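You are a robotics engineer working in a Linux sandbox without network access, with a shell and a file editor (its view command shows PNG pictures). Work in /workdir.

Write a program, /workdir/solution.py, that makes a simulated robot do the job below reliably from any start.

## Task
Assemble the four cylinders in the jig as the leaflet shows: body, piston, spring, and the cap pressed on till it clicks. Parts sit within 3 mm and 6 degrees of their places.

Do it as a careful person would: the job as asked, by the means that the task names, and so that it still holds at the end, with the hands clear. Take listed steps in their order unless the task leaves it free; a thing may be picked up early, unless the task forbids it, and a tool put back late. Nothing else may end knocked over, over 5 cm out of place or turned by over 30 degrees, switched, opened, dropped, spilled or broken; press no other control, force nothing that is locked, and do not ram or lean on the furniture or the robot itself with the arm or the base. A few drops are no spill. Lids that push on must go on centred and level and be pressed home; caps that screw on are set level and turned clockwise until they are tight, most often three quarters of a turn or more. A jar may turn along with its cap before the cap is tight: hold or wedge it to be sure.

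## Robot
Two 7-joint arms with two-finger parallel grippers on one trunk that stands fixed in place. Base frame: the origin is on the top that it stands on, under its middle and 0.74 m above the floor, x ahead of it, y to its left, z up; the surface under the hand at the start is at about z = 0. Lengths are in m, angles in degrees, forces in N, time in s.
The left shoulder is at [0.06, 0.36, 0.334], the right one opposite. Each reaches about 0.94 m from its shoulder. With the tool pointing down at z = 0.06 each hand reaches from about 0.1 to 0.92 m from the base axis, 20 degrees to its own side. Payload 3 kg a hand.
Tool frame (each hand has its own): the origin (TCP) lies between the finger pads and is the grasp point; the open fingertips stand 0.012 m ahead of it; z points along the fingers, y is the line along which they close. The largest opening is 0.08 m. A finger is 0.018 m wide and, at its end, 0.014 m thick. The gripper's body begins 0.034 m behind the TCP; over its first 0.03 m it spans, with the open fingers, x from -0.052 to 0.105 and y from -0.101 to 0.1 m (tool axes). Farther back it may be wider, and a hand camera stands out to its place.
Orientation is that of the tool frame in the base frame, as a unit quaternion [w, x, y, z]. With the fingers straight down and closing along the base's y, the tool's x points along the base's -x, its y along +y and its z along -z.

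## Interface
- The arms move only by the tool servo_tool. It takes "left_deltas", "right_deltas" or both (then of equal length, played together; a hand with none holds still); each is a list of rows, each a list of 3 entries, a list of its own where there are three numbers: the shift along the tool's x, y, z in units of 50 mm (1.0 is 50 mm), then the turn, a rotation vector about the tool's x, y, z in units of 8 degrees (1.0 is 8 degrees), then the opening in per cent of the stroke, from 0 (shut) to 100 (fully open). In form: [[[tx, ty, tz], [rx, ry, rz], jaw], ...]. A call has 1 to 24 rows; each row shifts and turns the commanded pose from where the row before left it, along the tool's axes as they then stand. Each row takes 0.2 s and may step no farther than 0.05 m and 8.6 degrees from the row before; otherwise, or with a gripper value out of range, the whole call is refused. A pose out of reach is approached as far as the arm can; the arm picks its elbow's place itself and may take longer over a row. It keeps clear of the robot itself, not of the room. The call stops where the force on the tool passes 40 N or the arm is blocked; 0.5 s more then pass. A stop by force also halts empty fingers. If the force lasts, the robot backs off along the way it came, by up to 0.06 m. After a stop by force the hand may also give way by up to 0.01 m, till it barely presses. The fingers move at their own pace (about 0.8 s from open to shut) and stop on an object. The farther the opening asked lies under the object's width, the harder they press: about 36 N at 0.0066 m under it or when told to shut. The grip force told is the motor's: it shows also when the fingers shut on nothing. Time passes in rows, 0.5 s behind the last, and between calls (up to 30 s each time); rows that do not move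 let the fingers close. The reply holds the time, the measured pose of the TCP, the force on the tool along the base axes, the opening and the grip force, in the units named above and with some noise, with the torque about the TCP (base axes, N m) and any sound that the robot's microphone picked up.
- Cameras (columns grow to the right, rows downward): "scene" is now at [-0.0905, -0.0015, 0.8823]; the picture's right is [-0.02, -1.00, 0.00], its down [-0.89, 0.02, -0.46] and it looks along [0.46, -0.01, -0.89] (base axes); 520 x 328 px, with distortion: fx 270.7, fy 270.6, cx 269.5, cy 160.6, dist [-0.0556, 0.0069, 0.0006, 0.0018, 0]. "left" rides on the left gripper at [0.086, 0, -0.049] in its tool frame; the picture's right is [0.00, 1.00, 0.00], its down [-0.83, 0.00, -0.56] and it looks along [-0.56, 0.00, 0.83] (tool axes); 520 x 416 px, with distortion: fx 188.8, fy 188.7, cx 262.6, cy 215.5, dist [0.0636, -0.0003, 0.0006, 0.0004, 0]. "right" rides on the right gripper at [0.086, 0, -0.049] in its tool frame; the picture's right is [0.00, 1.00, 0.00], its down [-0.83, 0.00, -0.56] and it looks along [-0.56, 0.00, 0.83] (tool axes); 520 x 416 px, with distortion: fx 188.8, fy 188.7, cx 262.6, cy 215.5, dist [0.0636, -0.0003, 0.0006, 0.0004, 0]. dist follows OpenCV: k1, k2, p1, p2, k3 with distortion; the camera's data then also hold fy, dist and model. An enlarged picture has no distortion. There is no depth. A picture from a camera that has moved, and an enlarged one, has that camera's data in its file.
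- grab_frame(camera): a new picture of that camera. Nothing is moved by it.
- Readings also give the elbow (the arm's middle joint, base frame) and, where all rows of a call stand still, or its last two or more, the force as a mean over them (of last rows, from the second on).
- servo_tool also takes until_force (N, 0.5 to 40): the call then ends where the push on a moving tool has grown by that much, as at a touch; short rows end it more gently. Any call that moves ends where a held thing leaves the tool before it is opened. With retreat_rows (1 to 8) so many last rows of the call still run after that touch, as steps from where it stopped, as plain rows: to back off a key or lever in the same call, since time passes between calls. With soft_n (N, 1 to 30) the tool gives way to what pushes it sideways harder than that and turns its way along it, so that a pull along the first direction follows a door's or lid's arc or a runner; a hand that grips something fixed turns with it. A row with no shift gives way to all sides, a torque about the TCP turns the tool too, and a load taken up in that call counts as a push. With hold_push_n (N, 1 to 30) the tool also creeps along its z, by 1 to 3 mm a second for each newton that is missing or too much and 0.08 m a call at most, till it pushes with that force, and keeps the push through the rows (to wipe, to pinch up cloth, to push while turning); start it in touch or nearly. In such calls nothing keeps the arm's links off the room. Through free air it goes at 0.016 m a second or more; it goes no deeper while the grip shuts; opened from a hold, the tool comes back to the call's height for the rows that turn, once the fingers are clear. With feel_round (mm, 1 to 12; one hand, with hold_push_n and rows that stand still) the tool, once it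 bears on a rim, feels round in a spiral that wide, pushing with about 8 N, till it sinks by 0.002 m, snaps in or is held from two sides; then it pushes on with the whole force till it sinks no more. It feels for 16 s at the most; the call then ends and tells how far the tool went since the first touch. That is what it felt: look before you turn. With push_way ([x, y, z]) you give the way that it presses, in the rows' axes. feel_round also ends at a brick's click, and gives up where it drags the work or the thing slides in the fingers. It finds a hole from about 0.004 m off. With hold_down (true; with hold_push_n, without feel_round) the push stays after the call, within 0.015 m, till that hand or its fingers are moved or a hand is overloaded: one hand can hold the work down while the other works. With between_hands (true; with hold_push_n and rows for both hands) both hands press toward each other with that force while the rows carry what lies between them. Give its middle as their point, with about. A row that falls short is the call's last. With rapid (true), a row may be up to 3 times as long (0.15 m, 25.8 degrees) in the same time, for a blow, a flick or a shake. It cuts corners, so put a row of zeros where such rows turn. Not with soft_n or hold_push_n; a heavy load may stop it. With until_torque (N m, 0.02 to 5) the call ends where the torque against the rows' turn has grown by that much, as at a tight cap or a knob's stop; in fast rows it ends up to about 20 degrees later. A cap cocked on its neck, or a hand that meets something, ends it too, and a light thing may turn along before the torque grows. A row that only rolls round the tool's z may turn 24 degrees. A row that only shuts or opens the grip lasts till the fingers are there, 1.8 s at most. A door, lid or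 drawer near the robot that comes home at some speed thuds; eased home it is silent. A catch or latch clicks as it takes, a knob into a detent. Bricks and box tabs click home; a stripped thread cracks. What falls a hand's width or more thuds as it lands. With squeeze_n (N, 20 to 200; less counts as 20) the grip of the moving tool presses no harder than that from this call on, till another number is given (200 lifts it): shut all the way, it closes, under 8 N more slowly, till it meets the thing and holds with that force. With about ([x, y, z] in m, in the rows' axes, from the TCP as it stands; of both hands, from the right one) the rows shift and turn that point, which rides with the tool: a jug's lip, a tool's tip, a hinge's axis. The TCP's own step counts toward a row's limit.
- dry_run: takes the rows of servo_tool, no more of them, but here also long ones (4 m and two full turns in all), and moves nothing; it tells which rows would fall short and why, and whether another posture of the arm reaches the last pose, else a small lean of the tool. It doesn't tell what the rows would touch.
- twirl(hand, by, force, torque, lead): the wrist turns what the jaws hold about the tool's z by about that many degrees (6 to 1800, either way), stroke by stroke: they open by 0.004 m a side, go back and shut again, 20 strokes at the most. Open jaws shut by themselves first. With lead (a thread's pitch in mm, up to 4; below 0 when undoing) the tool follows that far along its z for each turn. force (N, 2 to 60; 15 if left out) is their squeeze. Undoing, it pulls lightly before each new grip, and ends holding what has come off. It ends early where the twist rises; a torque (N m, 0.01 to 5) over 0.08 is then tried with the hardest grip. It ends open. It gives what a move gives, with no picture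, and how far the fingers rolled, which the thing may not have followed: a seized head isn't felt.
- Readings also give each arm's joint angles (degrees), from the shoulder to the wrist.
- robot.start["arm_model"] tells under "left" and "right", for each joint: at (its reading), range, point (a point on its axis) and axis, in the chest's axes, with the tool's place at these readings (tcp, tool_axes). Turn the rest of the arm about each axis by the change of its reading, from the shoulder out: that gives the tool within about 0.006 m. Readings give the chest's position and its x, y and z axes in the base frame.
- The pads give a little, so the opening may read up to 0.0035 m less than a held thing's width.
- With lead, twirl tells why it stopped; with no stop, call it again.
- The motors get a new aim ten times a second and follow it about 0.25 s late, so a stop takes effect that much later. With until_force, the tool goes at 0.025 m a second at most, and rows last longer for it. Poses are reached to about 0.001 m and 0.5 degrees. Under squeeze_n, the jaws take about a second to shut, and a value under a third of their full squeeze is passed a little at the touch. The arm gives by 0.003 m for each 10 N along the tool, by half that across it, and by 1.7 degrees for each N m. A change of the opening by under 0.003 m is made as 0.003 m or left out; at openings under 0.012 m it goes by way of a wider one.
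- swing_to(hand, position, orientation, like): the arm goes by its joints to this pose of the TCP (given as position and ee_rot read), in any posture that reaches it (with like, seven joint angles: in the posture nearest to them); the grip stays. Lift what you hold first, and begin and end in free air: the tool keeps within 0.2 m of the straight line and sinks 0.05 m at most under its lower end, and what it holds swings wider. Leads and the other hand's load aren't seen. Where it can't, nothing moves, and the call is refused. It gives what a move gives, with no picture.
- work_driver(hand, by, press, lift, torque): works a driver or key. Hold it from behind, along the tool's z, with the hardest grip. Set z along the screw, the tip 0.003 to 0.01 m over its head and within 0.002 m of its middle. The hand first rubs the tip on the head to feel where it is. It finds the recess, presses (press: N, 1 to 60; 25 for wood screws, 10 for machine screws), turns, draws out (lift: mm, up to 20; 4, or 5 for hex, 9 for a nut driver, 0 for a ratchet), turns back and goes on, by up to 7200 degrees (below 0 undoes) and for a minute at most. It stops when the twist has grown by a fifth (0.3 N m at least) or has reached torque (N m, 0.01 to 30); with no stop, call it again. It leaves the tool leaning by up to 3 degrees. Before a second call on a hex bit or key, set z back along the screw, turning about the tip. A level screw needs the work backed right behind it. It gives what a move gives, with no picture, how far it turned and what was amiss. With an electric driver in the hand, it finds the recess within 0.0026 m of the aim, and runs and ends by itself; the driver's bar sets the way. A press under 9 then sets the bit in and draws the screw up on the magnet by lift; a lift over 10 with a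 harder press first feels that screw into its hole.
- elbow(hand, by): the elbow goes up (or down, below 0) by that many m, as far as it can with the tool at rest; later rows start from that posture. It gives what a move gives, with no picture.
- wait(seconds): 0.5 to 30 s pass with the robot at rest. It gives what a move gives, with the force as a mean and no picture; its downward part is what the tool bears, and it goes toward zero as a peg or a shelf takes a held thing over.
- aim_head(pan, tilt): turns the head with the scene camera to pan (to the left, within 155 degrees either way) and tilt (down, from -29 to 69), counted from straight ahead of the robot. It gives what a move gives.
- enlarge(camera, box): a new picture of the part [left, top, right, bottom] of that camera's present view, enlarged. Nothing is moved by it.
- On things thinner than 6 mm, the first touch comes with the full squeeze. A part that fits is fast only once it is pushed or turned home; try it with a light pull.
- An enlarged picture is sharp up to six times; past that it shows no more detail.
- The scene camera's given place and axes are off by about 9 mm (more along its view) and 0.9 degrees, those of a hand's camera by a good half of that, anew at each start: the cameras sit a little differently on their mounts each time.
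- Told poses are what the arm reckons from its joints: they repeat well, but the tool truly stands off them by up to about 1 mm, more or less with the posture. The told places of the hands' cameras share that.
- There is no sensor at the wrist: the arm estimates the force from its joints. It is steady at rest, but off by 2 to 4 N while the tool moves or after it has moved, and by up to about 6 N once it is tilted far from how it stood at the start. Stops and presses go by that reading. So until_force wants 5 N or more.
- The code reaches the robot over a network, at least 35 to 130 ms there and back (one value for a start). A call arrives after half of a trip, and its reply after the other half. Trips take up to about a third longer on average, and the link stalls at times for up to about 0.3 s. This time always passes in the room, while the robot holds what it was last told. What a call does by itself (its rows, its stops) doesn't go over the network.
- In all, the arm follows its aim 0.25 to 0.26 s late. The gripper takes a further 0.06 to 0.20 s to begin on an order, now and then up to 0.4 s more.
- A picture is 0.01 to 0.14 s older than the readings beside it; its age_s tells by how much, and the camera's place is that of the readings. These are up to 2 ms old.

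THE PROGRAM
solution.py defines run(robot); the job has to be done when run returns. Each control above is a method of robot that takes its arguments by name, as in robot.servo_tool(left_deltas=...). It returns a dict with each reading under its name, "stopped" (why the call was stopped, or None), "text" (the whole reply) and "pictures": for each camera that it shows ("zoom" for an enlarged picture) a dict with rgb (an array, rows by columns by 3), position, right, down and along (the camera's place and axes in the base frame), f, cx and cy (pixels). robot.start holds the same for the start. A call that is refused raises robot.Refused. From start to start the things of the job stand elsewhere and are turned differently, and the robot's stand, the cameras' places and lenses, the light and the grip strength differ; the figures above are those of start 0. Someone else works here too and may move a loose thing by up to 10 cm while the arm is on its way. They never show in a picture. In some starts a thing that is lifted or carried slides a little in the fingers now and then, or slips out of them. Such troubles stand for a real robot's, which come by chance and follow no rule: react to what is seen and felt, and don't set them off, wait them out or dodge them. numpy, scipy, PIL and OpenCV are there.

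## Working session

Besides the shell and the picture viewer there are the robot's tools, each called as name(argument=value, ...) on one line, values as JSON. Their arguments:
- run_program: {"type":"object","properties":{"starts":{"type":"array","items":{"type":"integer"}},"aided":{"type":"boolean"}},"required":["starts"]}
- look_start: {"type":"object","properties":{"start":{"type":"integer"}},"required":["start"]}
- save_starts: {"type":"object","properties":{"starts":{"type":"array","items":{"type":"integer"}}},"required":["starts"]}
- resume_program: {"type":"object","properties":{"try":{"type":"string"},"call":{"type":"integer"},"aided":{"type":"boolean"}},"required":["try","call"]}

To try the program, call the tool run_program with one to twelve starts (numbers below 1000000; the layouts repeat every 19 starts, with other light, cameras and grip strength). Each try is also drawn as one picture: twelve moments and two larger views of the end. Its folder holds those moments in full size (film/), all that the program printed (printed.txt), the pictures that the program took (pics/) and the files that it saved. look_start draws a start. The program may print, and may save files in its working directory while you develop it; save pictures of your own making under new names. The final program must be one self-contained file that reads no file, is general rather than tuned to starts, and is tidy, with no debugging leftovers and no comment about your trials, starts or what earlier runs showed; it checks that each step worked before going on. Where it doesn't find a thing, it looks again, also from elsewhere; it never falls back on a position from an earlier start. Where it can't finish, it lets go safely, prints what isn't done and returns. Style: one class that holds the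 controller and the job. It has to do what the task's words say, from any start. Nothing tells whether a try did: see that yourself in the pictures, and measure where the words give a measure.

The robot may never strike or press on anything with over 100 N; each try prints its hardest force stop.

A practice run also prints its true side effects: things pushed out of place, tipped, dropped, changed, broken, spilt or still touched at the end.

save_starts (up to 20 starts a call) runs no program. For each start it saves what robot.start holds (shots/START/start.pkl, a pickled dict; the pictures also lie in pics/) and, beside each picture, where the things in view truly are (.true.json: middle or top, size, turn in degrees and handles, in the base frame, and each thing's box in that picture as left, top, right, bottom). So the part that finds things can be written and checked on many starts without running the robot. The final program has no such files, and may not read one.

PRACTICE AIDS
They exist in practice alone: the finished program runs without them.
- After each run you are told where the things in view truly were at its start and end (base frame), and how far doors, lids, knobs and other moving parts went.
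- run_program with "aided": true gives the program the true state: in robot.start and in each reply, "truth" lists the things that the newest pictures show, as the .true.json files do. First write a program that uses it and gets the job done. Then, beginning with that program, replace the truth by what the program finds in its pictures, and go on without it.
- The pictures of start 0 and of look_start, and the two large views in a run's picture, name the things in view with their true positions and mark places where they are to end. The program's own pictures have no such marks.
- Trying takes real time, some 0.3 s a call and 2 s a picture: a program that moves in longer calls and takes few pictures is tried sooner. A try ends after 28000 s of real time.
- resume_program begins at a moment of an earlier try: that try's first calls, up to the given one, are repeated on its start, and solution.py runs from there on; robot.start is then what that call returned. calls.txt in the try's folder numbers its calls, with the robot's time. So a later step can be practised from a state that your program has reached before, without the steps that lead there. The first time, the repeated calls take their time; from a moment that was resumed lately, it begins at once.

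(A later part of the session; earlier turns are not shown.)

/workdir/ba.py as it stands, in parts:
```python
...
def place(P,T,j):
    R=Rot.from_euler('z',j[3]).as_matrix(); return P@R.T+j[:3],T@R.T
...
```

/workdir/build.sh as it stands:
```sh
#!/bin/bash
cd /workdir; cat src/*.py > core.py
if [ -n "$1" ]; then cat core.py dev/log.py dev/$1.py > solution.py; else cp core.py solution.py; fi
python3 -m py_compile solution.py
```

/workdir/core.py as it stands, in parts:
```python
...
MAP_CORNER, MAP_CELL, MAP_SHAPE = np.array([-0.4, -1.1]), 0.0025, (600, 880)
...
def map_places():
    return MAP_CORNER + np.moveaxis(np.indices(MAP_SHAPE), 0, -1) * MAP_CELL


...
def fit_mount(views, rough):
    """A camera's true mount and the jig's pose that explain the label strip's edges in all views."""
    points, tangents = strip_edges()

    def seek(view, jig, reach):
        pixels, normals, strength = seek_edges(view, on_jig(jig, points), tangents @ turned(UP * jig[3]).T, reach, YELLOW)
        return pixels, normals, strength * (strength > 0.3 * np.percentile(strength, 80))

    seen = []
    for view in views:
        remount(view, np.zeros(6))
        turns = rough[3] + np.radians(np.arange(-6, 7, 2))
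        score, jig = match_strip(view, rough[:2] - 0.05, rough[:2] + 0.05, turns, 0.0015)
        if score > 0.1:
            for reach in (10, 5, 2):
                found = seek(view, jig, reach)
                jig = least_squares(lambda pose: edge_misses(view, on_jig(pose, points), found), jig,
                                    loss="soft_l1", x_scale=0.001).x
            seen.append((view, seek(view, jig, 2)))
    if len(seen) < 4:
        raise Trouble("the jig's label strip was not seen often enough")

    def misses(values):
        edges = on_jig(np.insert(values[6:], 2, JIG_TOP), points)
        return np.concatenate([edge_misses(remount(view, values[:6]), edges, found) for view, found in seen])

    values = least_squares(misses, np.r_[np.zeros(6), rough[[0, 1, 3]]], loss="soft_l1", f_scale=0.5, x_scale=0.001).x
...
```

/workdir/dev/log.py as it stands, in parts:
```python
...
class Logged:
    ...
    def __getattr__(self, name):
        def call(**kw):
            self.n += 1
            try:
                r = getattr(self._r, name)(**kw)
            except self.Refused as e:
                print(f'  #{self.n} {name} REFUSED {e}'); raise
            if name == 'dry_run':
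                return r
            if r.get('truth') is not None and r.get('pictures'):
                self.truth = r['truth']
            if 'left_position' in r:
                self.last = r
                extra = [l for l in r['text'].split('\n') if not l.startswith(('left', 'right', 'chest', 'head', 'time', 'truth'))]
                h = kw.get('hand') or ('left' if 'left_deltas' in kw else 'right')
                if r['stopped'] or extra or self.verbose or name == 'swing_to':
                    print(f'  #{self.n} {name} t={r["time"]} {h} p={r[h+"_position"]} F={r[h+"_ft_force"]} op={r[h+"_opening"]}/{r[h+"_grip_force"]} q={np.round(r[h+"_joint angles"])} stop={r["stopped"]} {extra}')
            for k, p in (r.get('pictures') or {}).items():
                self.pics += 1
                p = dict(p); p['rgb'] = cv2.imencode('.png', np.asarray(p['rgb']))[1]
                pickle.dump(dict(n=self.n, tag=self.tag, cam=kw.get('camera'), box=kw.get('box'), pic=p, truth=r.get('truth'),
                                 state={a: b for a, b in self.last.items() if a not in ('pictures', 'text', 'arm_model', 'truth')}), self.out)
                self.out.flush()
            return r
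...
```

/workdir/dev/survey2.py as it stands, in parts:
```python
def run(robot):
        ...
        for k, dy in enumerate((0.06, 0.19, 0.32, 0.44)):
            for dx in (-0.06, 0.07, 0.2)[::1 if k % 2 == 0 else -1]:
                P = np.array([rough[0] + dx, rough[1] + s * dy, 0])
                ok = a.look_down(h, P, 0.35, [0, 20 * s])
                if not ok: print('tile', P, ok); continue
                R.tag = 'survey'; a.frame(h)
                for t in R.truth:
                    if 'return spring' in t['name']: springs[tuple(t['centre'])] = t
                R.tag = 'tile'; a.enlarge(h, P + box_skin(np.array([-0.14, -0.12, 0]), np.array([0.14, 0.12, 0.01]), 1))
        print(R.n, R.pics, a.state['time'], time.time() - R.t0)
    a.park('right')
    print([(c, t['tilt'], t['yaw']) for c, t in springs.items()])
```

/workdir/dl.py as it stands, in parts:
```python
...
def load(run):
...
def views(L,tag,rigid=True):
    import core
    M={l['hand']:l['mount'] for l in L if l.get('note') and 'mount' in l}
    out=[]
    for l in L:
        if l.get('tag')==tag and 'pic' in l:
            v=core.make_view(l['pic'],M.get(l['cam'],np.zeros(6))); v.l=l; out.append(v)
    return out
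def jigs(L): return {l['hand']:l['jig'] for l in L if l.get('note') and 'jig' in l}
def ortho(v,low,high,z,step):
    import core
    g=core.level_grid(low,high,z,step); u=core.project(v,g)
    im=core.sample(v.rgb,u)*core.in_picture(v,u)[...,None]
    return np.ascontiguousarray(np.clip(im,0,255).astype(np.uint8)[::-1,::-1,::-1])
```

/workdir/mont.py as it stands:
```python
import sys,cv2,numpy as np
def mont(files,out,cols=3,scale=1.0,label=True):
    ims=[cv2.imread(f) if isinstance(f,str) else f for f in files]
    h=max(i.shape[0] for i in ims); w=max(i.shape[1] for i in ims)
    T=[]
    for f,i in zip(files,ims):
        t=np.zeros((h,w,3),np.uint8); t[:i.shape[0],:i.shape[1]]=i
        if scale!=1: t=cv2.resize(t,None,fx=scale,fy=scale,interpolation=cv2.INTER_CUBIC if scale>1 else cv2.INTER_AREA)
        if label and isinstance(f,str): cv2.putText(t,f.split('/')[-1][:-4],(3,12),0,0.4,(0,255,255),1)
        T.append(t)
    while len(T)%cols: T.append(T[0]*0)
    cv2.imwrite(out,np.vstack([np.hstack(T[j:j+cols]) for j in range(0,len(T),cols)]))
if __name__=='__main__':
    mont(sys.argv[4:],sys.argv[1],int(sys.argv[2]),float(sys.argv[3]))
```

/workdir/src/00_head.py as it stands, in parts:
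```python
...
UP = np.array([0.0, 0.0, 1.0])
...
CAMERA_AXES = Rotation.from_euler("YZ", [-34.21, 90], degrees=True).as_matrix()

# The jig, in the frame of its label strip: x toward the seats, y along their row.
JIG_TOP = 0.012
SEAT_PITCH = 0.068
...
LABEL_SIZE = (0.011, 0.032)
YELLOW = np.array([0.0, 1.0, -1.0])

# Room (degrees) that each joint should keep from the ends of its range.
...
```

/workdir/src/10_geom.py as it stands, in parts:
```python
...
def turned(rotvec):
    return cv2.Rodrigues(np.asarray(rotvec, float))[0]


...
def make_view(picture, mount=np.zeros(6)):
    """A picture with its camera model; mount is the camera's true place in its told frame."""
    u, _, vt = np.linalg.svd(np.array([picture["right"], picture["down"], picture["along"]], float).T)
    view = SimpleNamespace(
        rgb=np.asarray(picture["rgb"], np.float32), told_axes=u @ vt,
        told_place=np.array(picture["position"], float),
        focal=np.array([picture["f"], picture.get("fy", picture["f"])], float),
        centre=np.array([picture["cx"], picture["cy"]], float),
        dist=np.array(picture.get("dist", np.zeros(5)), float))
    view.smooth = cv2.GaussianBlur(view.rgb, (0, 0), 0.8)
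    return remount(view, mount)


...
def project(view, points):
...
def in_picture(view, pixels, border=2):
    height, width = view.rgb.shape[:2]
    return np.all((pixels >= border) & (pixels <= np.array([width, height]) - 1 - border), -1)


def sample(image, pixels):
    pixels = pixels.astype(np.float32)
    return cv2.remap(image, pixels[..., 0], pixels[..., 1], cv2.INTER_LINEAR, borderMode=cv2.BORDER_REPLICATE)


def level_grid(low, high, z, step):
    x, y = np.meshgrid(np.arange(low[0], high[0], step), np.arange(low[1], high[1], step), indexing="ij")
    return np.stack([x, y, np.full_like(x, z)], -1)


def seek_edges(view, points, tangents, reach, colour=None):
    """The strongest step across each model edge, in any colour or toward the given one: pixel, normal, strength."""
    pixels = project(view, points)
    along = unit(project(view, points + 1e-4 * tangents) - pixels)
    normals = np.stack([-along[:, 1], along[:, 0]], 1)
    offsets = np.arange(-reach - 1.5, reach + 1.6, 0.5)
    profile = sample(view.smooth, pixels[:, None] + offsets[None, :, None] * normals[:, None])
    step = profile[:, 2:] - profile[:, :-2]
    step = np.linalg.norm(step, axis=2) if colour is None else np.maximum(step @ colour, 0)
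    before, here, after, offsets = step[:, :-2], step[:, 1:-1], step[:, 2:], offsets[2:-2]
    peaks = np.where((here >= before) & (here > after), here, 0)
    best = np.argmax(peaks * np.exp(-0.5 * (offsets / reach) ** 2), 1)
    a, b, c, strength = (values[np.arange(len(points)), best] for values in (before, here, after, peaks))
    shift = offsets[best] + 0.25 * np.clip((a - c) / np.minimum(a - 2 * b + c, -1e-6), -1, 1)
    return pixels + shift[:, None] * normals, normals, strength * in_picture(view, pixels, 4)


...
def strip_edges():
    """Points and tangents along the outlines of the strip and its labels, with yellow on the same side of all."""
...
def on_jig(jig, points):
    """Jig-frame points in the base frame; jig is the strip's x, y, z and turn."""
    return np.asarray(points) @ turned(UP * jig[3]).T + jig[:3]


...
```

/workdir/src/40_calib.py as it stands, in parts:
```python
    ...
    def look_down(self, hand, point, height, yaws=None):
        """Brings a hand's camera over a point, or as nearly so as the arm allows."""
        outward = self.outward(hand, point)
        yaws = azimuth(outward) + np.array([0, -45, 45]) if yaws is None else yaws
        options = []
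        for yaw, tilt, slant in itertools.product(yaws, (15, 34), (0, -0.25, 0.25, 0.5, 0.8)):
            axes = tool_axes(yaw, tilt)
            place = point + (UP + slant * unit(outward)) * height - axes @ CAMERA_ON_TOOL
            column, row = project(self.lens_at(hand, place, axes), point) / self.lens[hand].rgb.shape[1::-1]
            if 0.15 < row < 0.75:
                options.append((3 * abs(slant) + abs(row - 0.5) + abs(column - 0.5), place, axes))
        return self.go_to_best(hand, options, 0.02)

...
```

```bash
cd /workdir; sed -i 's/JIG_TOP = 0.012/STRIP_HEIGHT = 0.014/; s/JIG_TOP/STRIP_HEIGHT/g' src/*.py
python3 - <<'EOF'
f=open('/workdir/src/00_head.py').read()
f=f.replace("YELLOW = np.array([0.0, 1.0, -1.0])\n","")
f=f.replace("\n# The jig,","""
# Directions in colour space; the cameras draw brightness more sharply than hue.
YELLOW = np.array([0.0, 1.0, -1.0])
GREY = np.array([0.3, 0.59, 0.11], np.float32)
EDGE_COLOURS = np.array([GREY, [0.15, -0.15, 0], [-0.075, -0.075, 0.15]]).T

# The jig,""")
open('/workdir/src/00_head.py','w').write(f)
f=open('/workdir/src/10_geom.py').read()
f=f.replace("np.linalg.norm(step, axis=2) if","np.linalg.norm(step @ EDGE_COLOURS, axis=2) if")
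f=f.replace("cv2.GaussianBlur(view.rgb, (0, 0), 0.8)","cv2.GaussianBlur(view.rgb, (0, 0), 0.7)")
open('/workdir/src/10_geom.py','w').write(f)
f=open('/workdir/src/15_fit.py').read()
f=f.replace('''    def seek(view, jig, reach):
        pixels, normals, strength = seek_edges(view, on_jig(jig, points), tangents @ turned(UP * jig[3]).T, reach, YELLOW)
        return pixels, normals, strength * (strength > 0.3 * np.percentile(strength, 80))
''','''    on_label = (abs(points[:, 0]) < 0.007) & (abs(points[:, 1]) < 0.12)

    def seek(view, jig, reach, colour, used):
        pixels, normals, strength = seek_edges(view, on_jig(jig, points), tangents @ turned(UP * jig[3]).T, reach, colour)
        return pixels, normals, strength * used * (strength > 0.25 * np.percentile(strength, 80))
''').replace("    points, tangents = strip_edges()\n\n","    points, tangents = strip_edges()\n").replace("seek(view, jig, reach)\n","seek(view, jig, reach, YELLOW, True)\n").replace("seek(view, jig, 2)))","seek(view, jig, 1.5, None, on_label)))")
open('/workdir/src/15_fit.py','w').write(f)
f=open('/workdir/dl.py').read()
f=f.replace('''    M={l['hand']:l['mount'] for l in L if l.get('note') and 'mount' in l}
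''','''    M={l['hand']:l['mount'] for l in L if l.get('note') and 'mount' in l}
''')
f+='''
def recal(L):
    import core
    for l in L:
        if l.get('note') and 'mount' in l:
            l['mount'],l['jig']=core.fit_mount([v for v in views(L,'cal') if v.l['cam']==l['hand']],l['jig'])
    return L
'''
open('/workdir/dl.py','w').write(f)
EOF
./build.sh survey2; cat > t3.py <<'EOF'
from dl import *
from core import *
import glob
for run in sorted(glob.glob('runs/01[12]_*')):
  L=recal(load(run))
  for l in L:
    if l.get('note'): m=l['mount']; print(run,l['hand'],(CAMERA_AXES@m[:3]*1e3).round(2),np.degrees(CAMERA_AXES@m[3:]).round(2),(l['jig']*1e3).round(1))
EOF
python3 t3.py
cat > t6.py <<'EOF'
from dl import *
from core import *
from mont import mont
import sys,time
def undist(v,step,low,high):
    g=level_grid(low,high,0,step); u=project(v,g)
    ok=in_picture(v,u)&((g-v.place)@v.axes[:,2]>0.05)&((u[...,1]<262)|((abs(u[...,0]-262)<62)&(u[...,1]<375)))
    l=np.log(v.rgb@GREY+12)
    l=cv2.GaussianBlur(l,(0,0),0.6)
    return sample(l,u),ok
L=recal(load(sys.argv[1])); V=views(L,'survey'); j=jigs(L)['left']
step=0.002
low=np.array([0.0,j[1]-0.7]); high=np.array([0.8,j[1]+0.7])
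t=time.time()
G=level_grid(low,high,0,step)
W=[]
for v in V:
    l,ok=undist(v,step,low,high)
    l=l-cv2.GaussianBlur(l,(0,0),2.0)
    ok=cv2.erode(np.uint8(ok),np.ones((5,5)))
    w=ok*np.clip(1.5-np.linalg.norm(G[...,:2]-v.place[:2],axis=-1)/v.place[2]*1.5,0,1)
    W.append(np.dstack([l*w,l*l*w,w,w*w]).astype(np.float32))
Z=np.arange(-0.006,0.2,0.003)
S=[]
for z in Z:
    acc=np.zeros(W[0].shape,np.float32)
    for v,w in zip(V,W):
        c=((v.place[:2]-low)/step)[::-1]; s=1-z/v.place[2]
        acc+=cv2.warpAffine(w,np.array([[s,0,c[0]*(1-s)],[0,s,c[1]*(1-s)]]),w.shape[1::-1])
    n=np.maximum(acc[...,2],1e-3); mean=acc[...,0]/n; sq=acc[...,1]/n; neff=n*n/np.maximum(acc[...,3],1e-3)
    a=cv2.GaussianBlur(mean**2,(0,0),1.5); b=cv2.GaussianBlur(sq,(0,0),1.5)
    S.append(np.where(neff>2.5,(a-b/neff)/(1-1/np.maximum(neff,2))/(b+0.02**2),0))
S=np.array(S); print(time.time()-t)
H=Z[S.argmax(0)]; C=S.max(0)
ims=[]
for th in (0.45,0.6):
    im=cv2.applyColorMap(np.uint8(np.clip(H/0.12,0,1)*255),cv2.COLORMAP_TURBO); im[C<th]=128
    ims.append(im[::-1,::-1].copy())
mont(ims,'v/a.png',1,2.2)
o=[ortho(v,low,high,0,step) for v in V if v.l['cam']=='right']
cv2.imwrite('v/b.png',cv2.resize(o[-1],None,fx=2,fy=2)); print(j)
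EOF
python3 t6.py runs/012_start1
```

```text
runs/011_start0 left [ 1.79  2.63 -6.36] [ 0.55 -0.14  0.13] [260.9 -20.8  14.    0.2]
runs/011_start0 right [ 2.9   1.78 -4.2 ] [-0.38 -0.1  -0.29] [261.3 -19.3  14.   -0.8]
runs/011_start1 left [-7.12 -2.75  6.77] [-0.37 -0.06  0.13] [261.9  80.   14.    1.8]
runs/011_start2 left [-4.37  0.47  5.89] [-0.74  0.47  0.25] [ 260.7 -220.    14.     0.4]
runs/011_start2 right [1.67 0.43 1.72] [ 0.14 -0.16 -0.44] [ 261.5 -218.9   14.    -0.2]
runs/011_start3 left [-0.75  3.65  5.3 ] [ 0.3  -0.22  0.66] [261.6 -20.5  14.   -1.1]
runs/011_start3 right [-1.75  2.78  1.41] [ 0.46  0.39 -0.3 ] [261.1 -19.5  14.   -2.7]
runs/012_start1 left [-7.07 -3.27  6.66] [-0.49 -0.09  0.1 ] [261.9  79.8  14.    1.6]
runs/012_start1 right [ 1.94 -1.26  3.36] [ 0.33 -0.28 -0.24] [261.5  79.3  14.    1.5]
runs/012_start9 left [ 9.7  -0.84 -5.23] [ 0.2  -0.26  0.13] [211.2  79.7  14.    1.9]
4.191634178161621
[0.2619 0.0798 0.014  0.0016]
```

View /workdir/v/a.png

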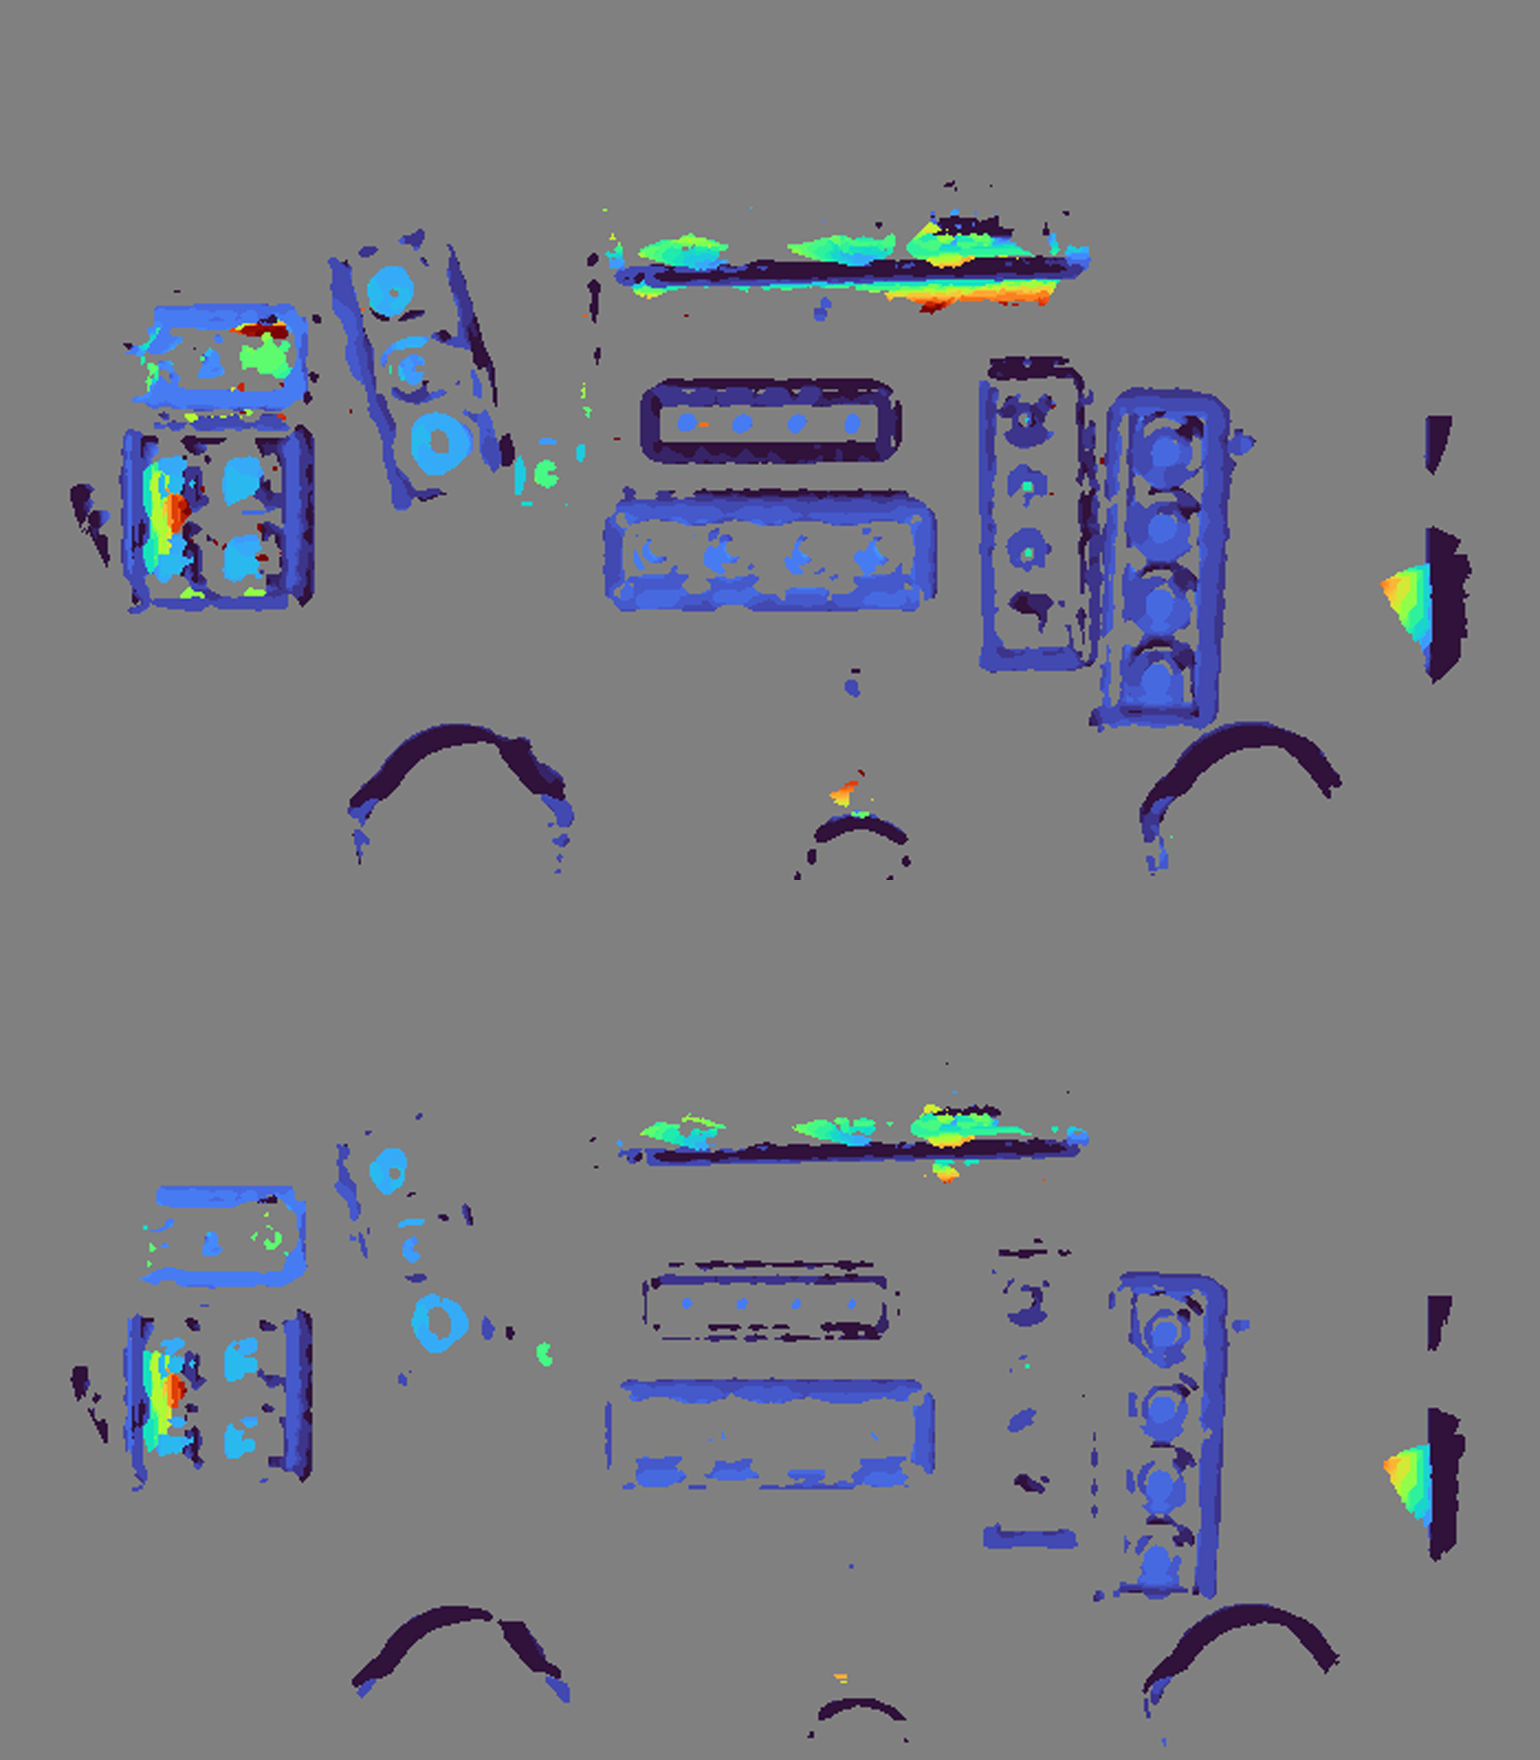

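View /workdir/v/b.png

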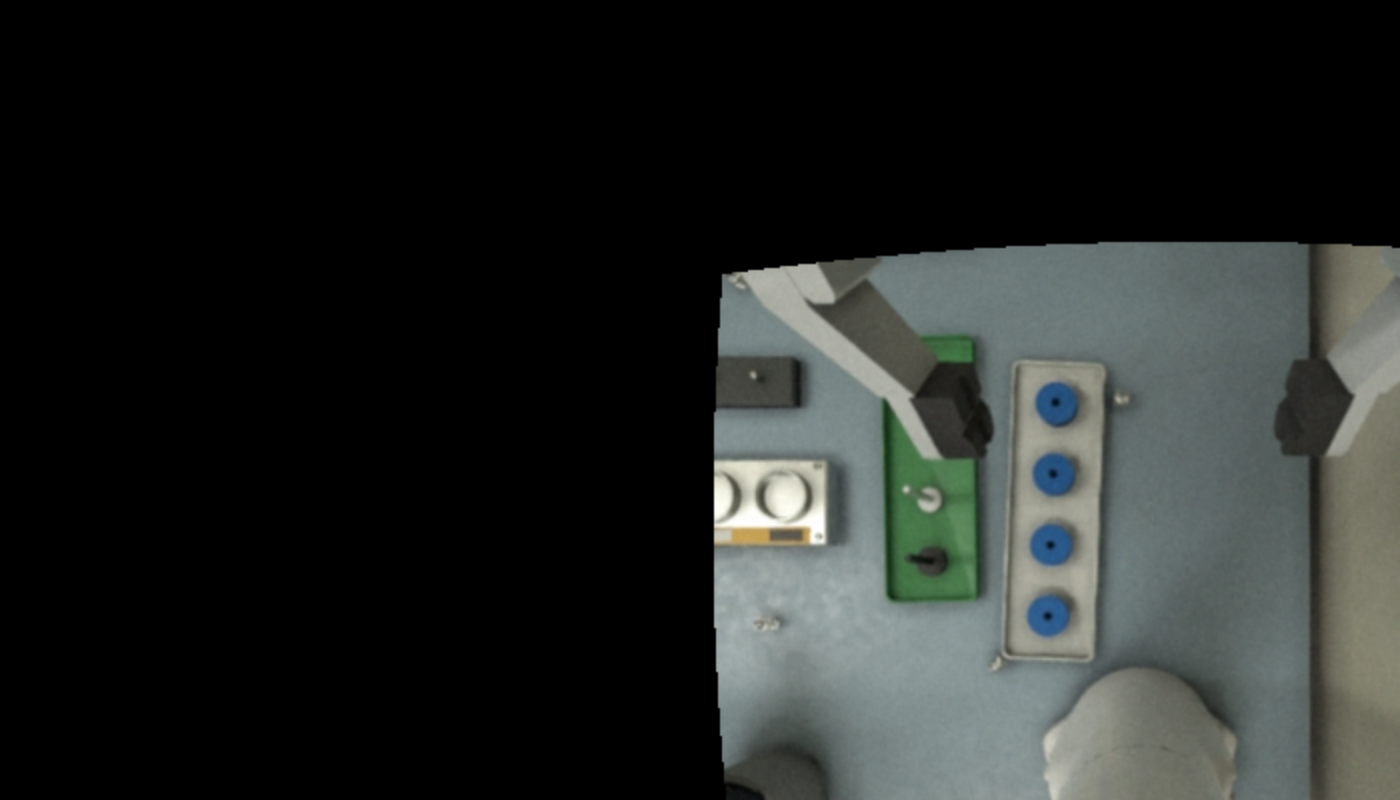

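```bash
cd /workdir; cat > t5.py <<'EOF'
from dl import *
from core import *
from mont import mont
import sys,time
def chroma(rgb):
    l=np.log(rgb+6); return np.stack([l[...,2]-l[...,0], l[...,1]-(l[...,0]+l[...,2])/2],-1)
def table_hue(views,j):
    g=level_grid(j[:2]+[-0.1,-0.12],j[:2]+[-0.03,0.12],0,0.01)
    s=[]
    for v in views:
        u=project(v,g); s.append(sample(chroma(v.smooth),u)[in_picture(v,u)&(u[...,1]<260)])
    return np.median(np.vstack(s),0)
def table_mask(v,ref):
    c=chroma(cv2.GaussianBlur(v.rgb,(0,0),1.0)); s=c[::4,::4].reshape(-1,2)
    for _ in range(3): ref=s[np.linalg.norm(s-ref,axis=1)<0.07].mean(0)
    d=(c-ref)/[0.1,0.06]
    m=(np.linalg.norm(d,axis=2)<1)&(v.smooth.max(2)<250)&(v.smooth.min(2)>25)
    m=cv2.morphologyEx(np.uint8(m),cv2.MORPH_OPEN,np.ones((4,4)))
    return m
ims=[]
for run in sys.argv[1:]:
    L=recal(load(run)); V=views(L,'survey')+views(L,'cal'); j=jigs(L)['left']
    t=time.time()
    ref={h:table_hue([v for v in V if v.l['cam']==h],j) for h in jigs(L)}; print(ref)
    P=np.dstack([map_places(),np.zeros(MAP_SHAPE)])
    Z=np.arange(0,0.26,0.005)
    M=[];OK=[]
    for v in V:
        u=project(v,P); ok=in_picture(v,u)&((P-v.place)@v.axes[:,2]>0.05)
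        M.append((sample(np.float32(table_mask(v,ref[v.l['cam']])),u)>0.99)&ok)
        OK.append(ok&((u[...,1]<262)|((abs(u[...,0]-262)<62)&(u[...,1]<375))))
    table=np.sum(M,0)>=2
    sure=cv2.erode(np.uint8(table),np.ones((3,3)))>0
    free=np.zeros((len(Z),)+MAP_SHAPE,np.uint8); hid=free.copy()
    for v,m,ok in zip(V,M,OK):
        hides=np.uint8(sure&ok&(cv2.dilate(np.uint8(m),np.ones((3,3)))==0))
        both=np.dstack([np.uint8(m),hides])
        c=((v.place[:2]-MAP_CORNER)/MAP_CELL)[::-1]
        for k,z in enumerate(Z):
            if z>v.place[2]-0.03: break
            s=1-z/v.place[2]
            w=cv2.warpAffine(both,np.array([[s,0,c[0]*(1-s)],[0,s,c[1]*(1-s)]]),MAP_SHAPE[::-1],flags=cv2.INTER_NEAREST)
            free[k]+=w[...,0]; hid[k]+=w[...,1]
    print(time.time()-t)
    for need,fr in ((2,1),(4,2)):
        occ=(free<fr)&(hid>=need)
        H=np.where(occ.any(0),Z[::-1][np.argmax(occ[::-1],0)],0)
        im=cv2.applyColorMap(np.uint8(np.clip(H/0.16,0,1)*255),cv2.COLORMAP_TURBO)
        im[(H==0)&~table]=128
        im=im[120:480,:][::-1,::-1]
        ims.append(im[:,int((1.1-j[1]-0.7)/MAP_CELL):int((1.1-j[1]+0.7)/MAP_CELL)].copy())
mont(ims,'v/a.png',2,1.65)
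EOF
python3 t5.py runs/012_start1 runs/011_start0 runs/012_start9
```

```text
{'left': array([0.0706, 0.0438], dtype=float32), 'right': array([0.0856, 0.0452], dtype=float32)}
4.17201566696167
{'left': array([0.0665, 0.0345], dtype=float32), 'right': array([0.0812, 0.0372], dtype=float32)}
2.094688892364502
{'left': array([0.1403, 0.0547], dtype=float32)}
1.9200422763824463
```

View /workdir/v/a.png

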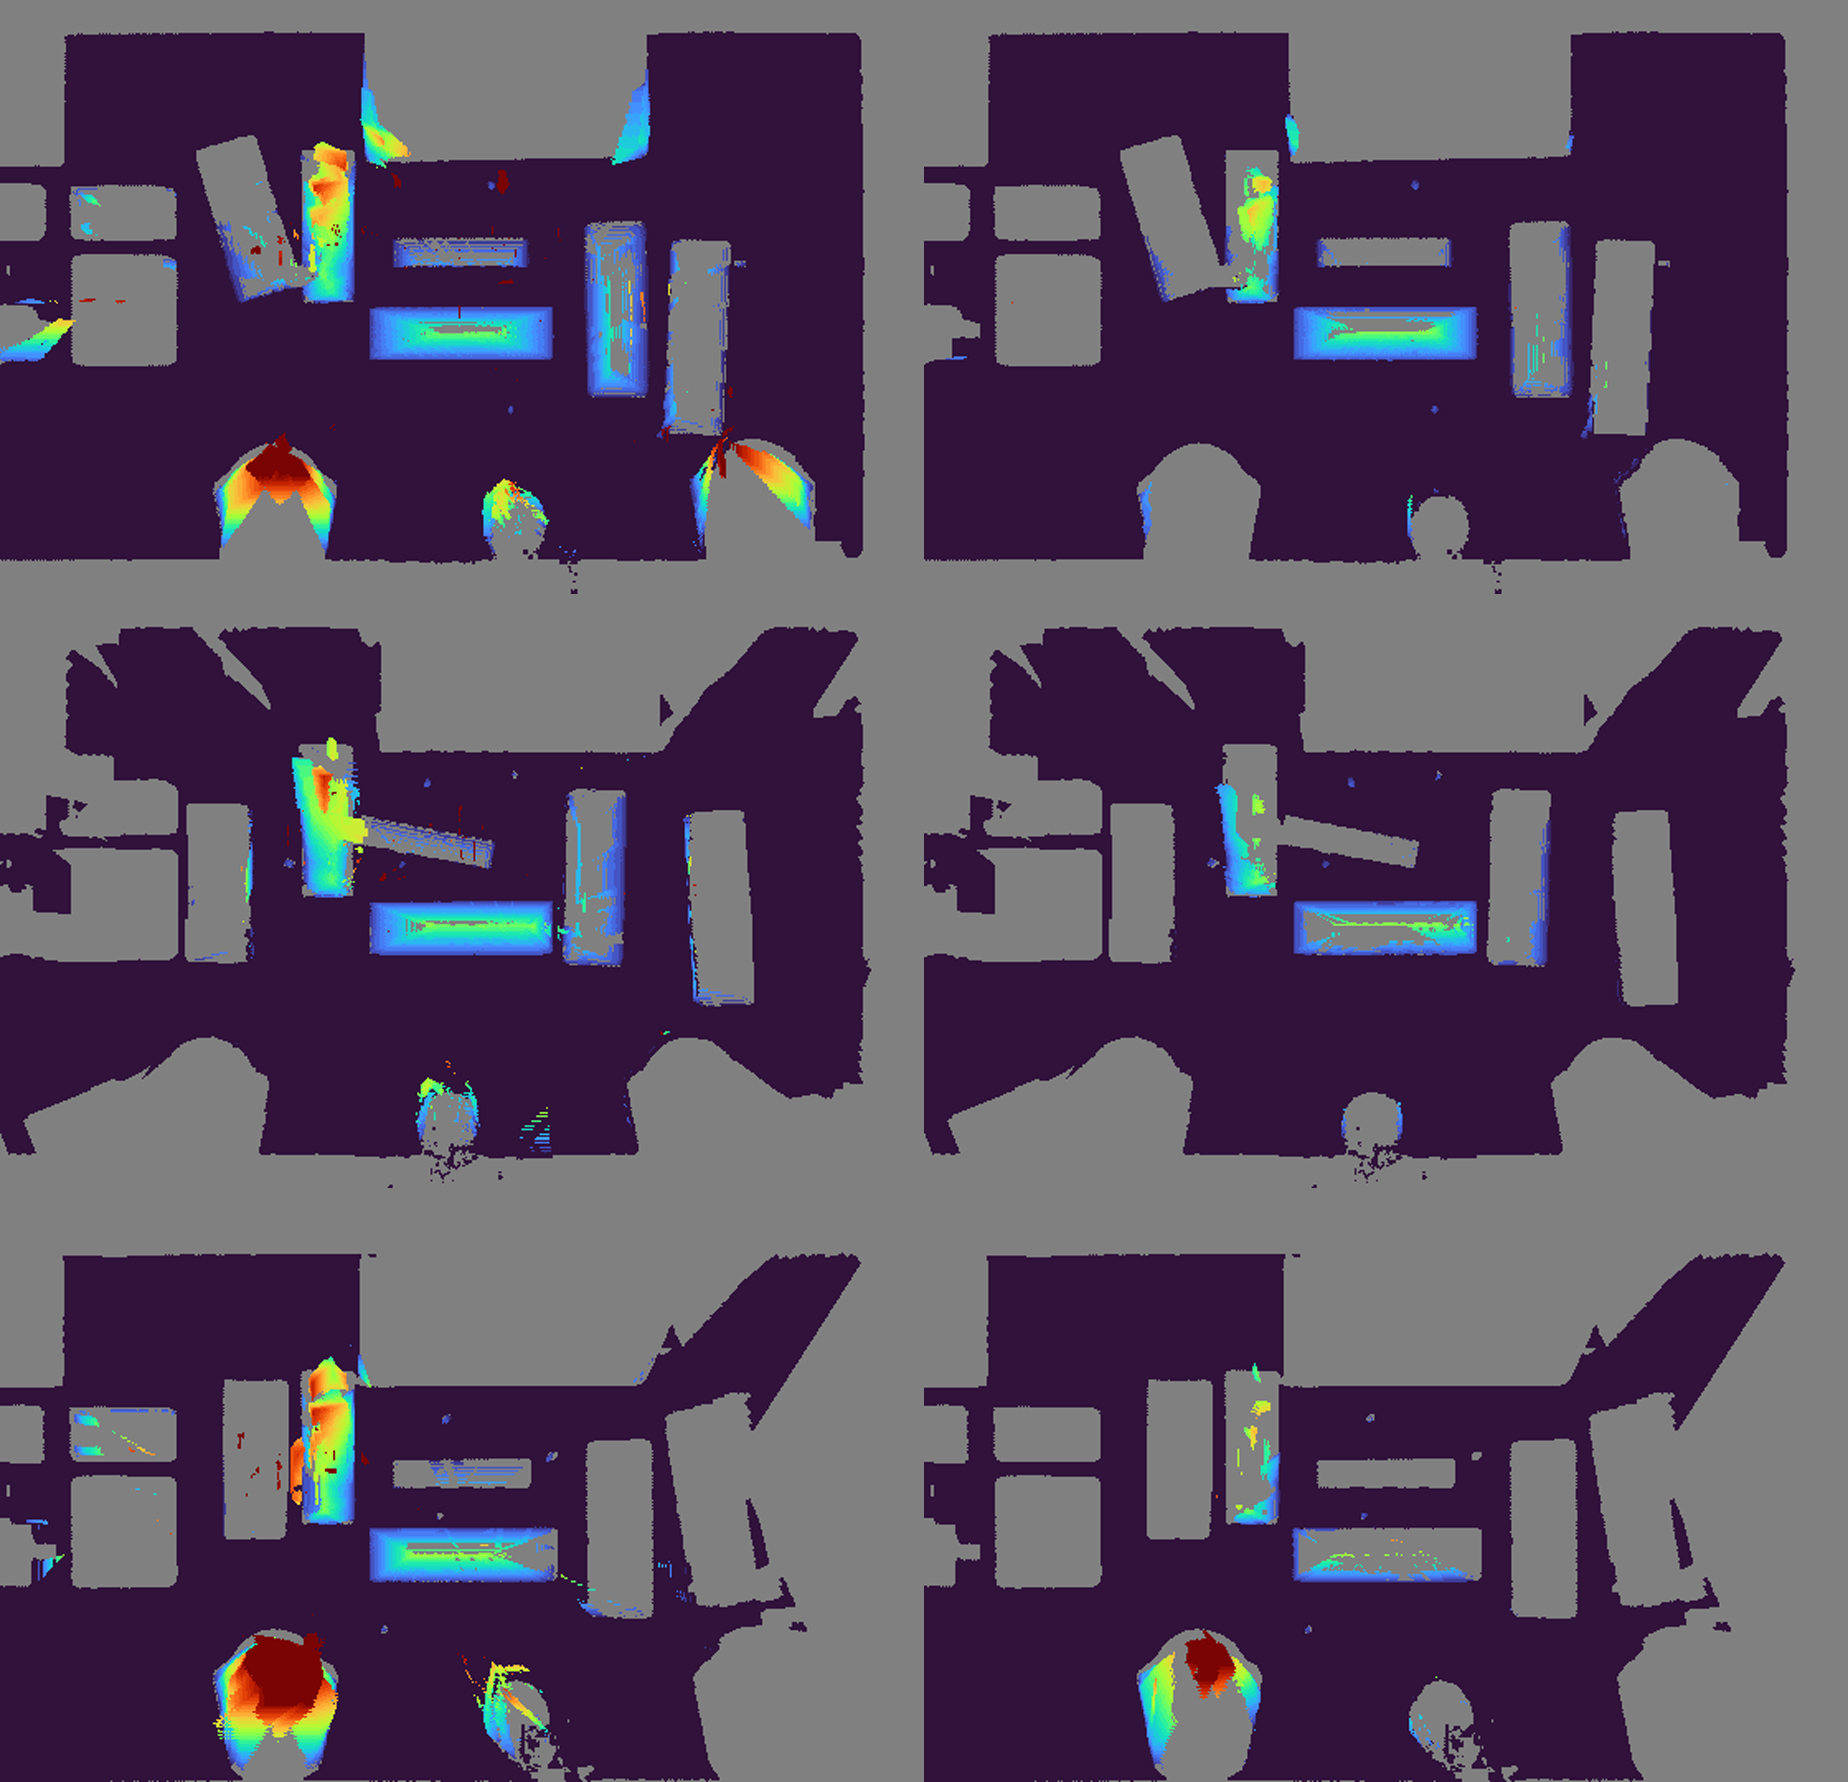

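```bash
cd /workdir; python3 - <<'EOF'
f=open('/workdir/src/40_calib.py').read()
f=f.replace("(15, 34), (0, -0.25, 0.25, 0.5, 0.8)","(10, 22, 36), (0, -0.2, 0.2, 0.45, 0.8)").replace("if 0.15 < row < 0.75:","if 0.15 < row < 0.6:").replace("abs(row - 0.5)","2 * abs(row - 0.4)")
open('/workdir/src/40_calib.py','w').write(f)
f=open('/workdir/dev/survey2.py').read()
f=f.replace("-0.585","-0.6").replace("np.array([-0.14, -0.12, 0]), np.array([0.14, 0.12, 0.01])","np.array([-0.12, -0.12, 0]), np.array([0.12, 0.12, 0.01])").replace("a.heights[xy[..., 1] < -0.6] = 2","a.heights[(xy[..., 1] < -0.6) & (map_places()[..., 1] < -0.525)] = 2")
f=f.replace("        print(R.n, R.pics, a.state['time'], time.time() - R.t0)\n","")
open('/workdir/dev/survey2.py','w').write(f)
f=open('/workdir/dev/log.py').read()
f=f.replace(" or name == 'swing_to'","")
open('/workdir/dev/log.py','w').write(f)
EOF
./build.sh survey2
```

```text
(no output)
```

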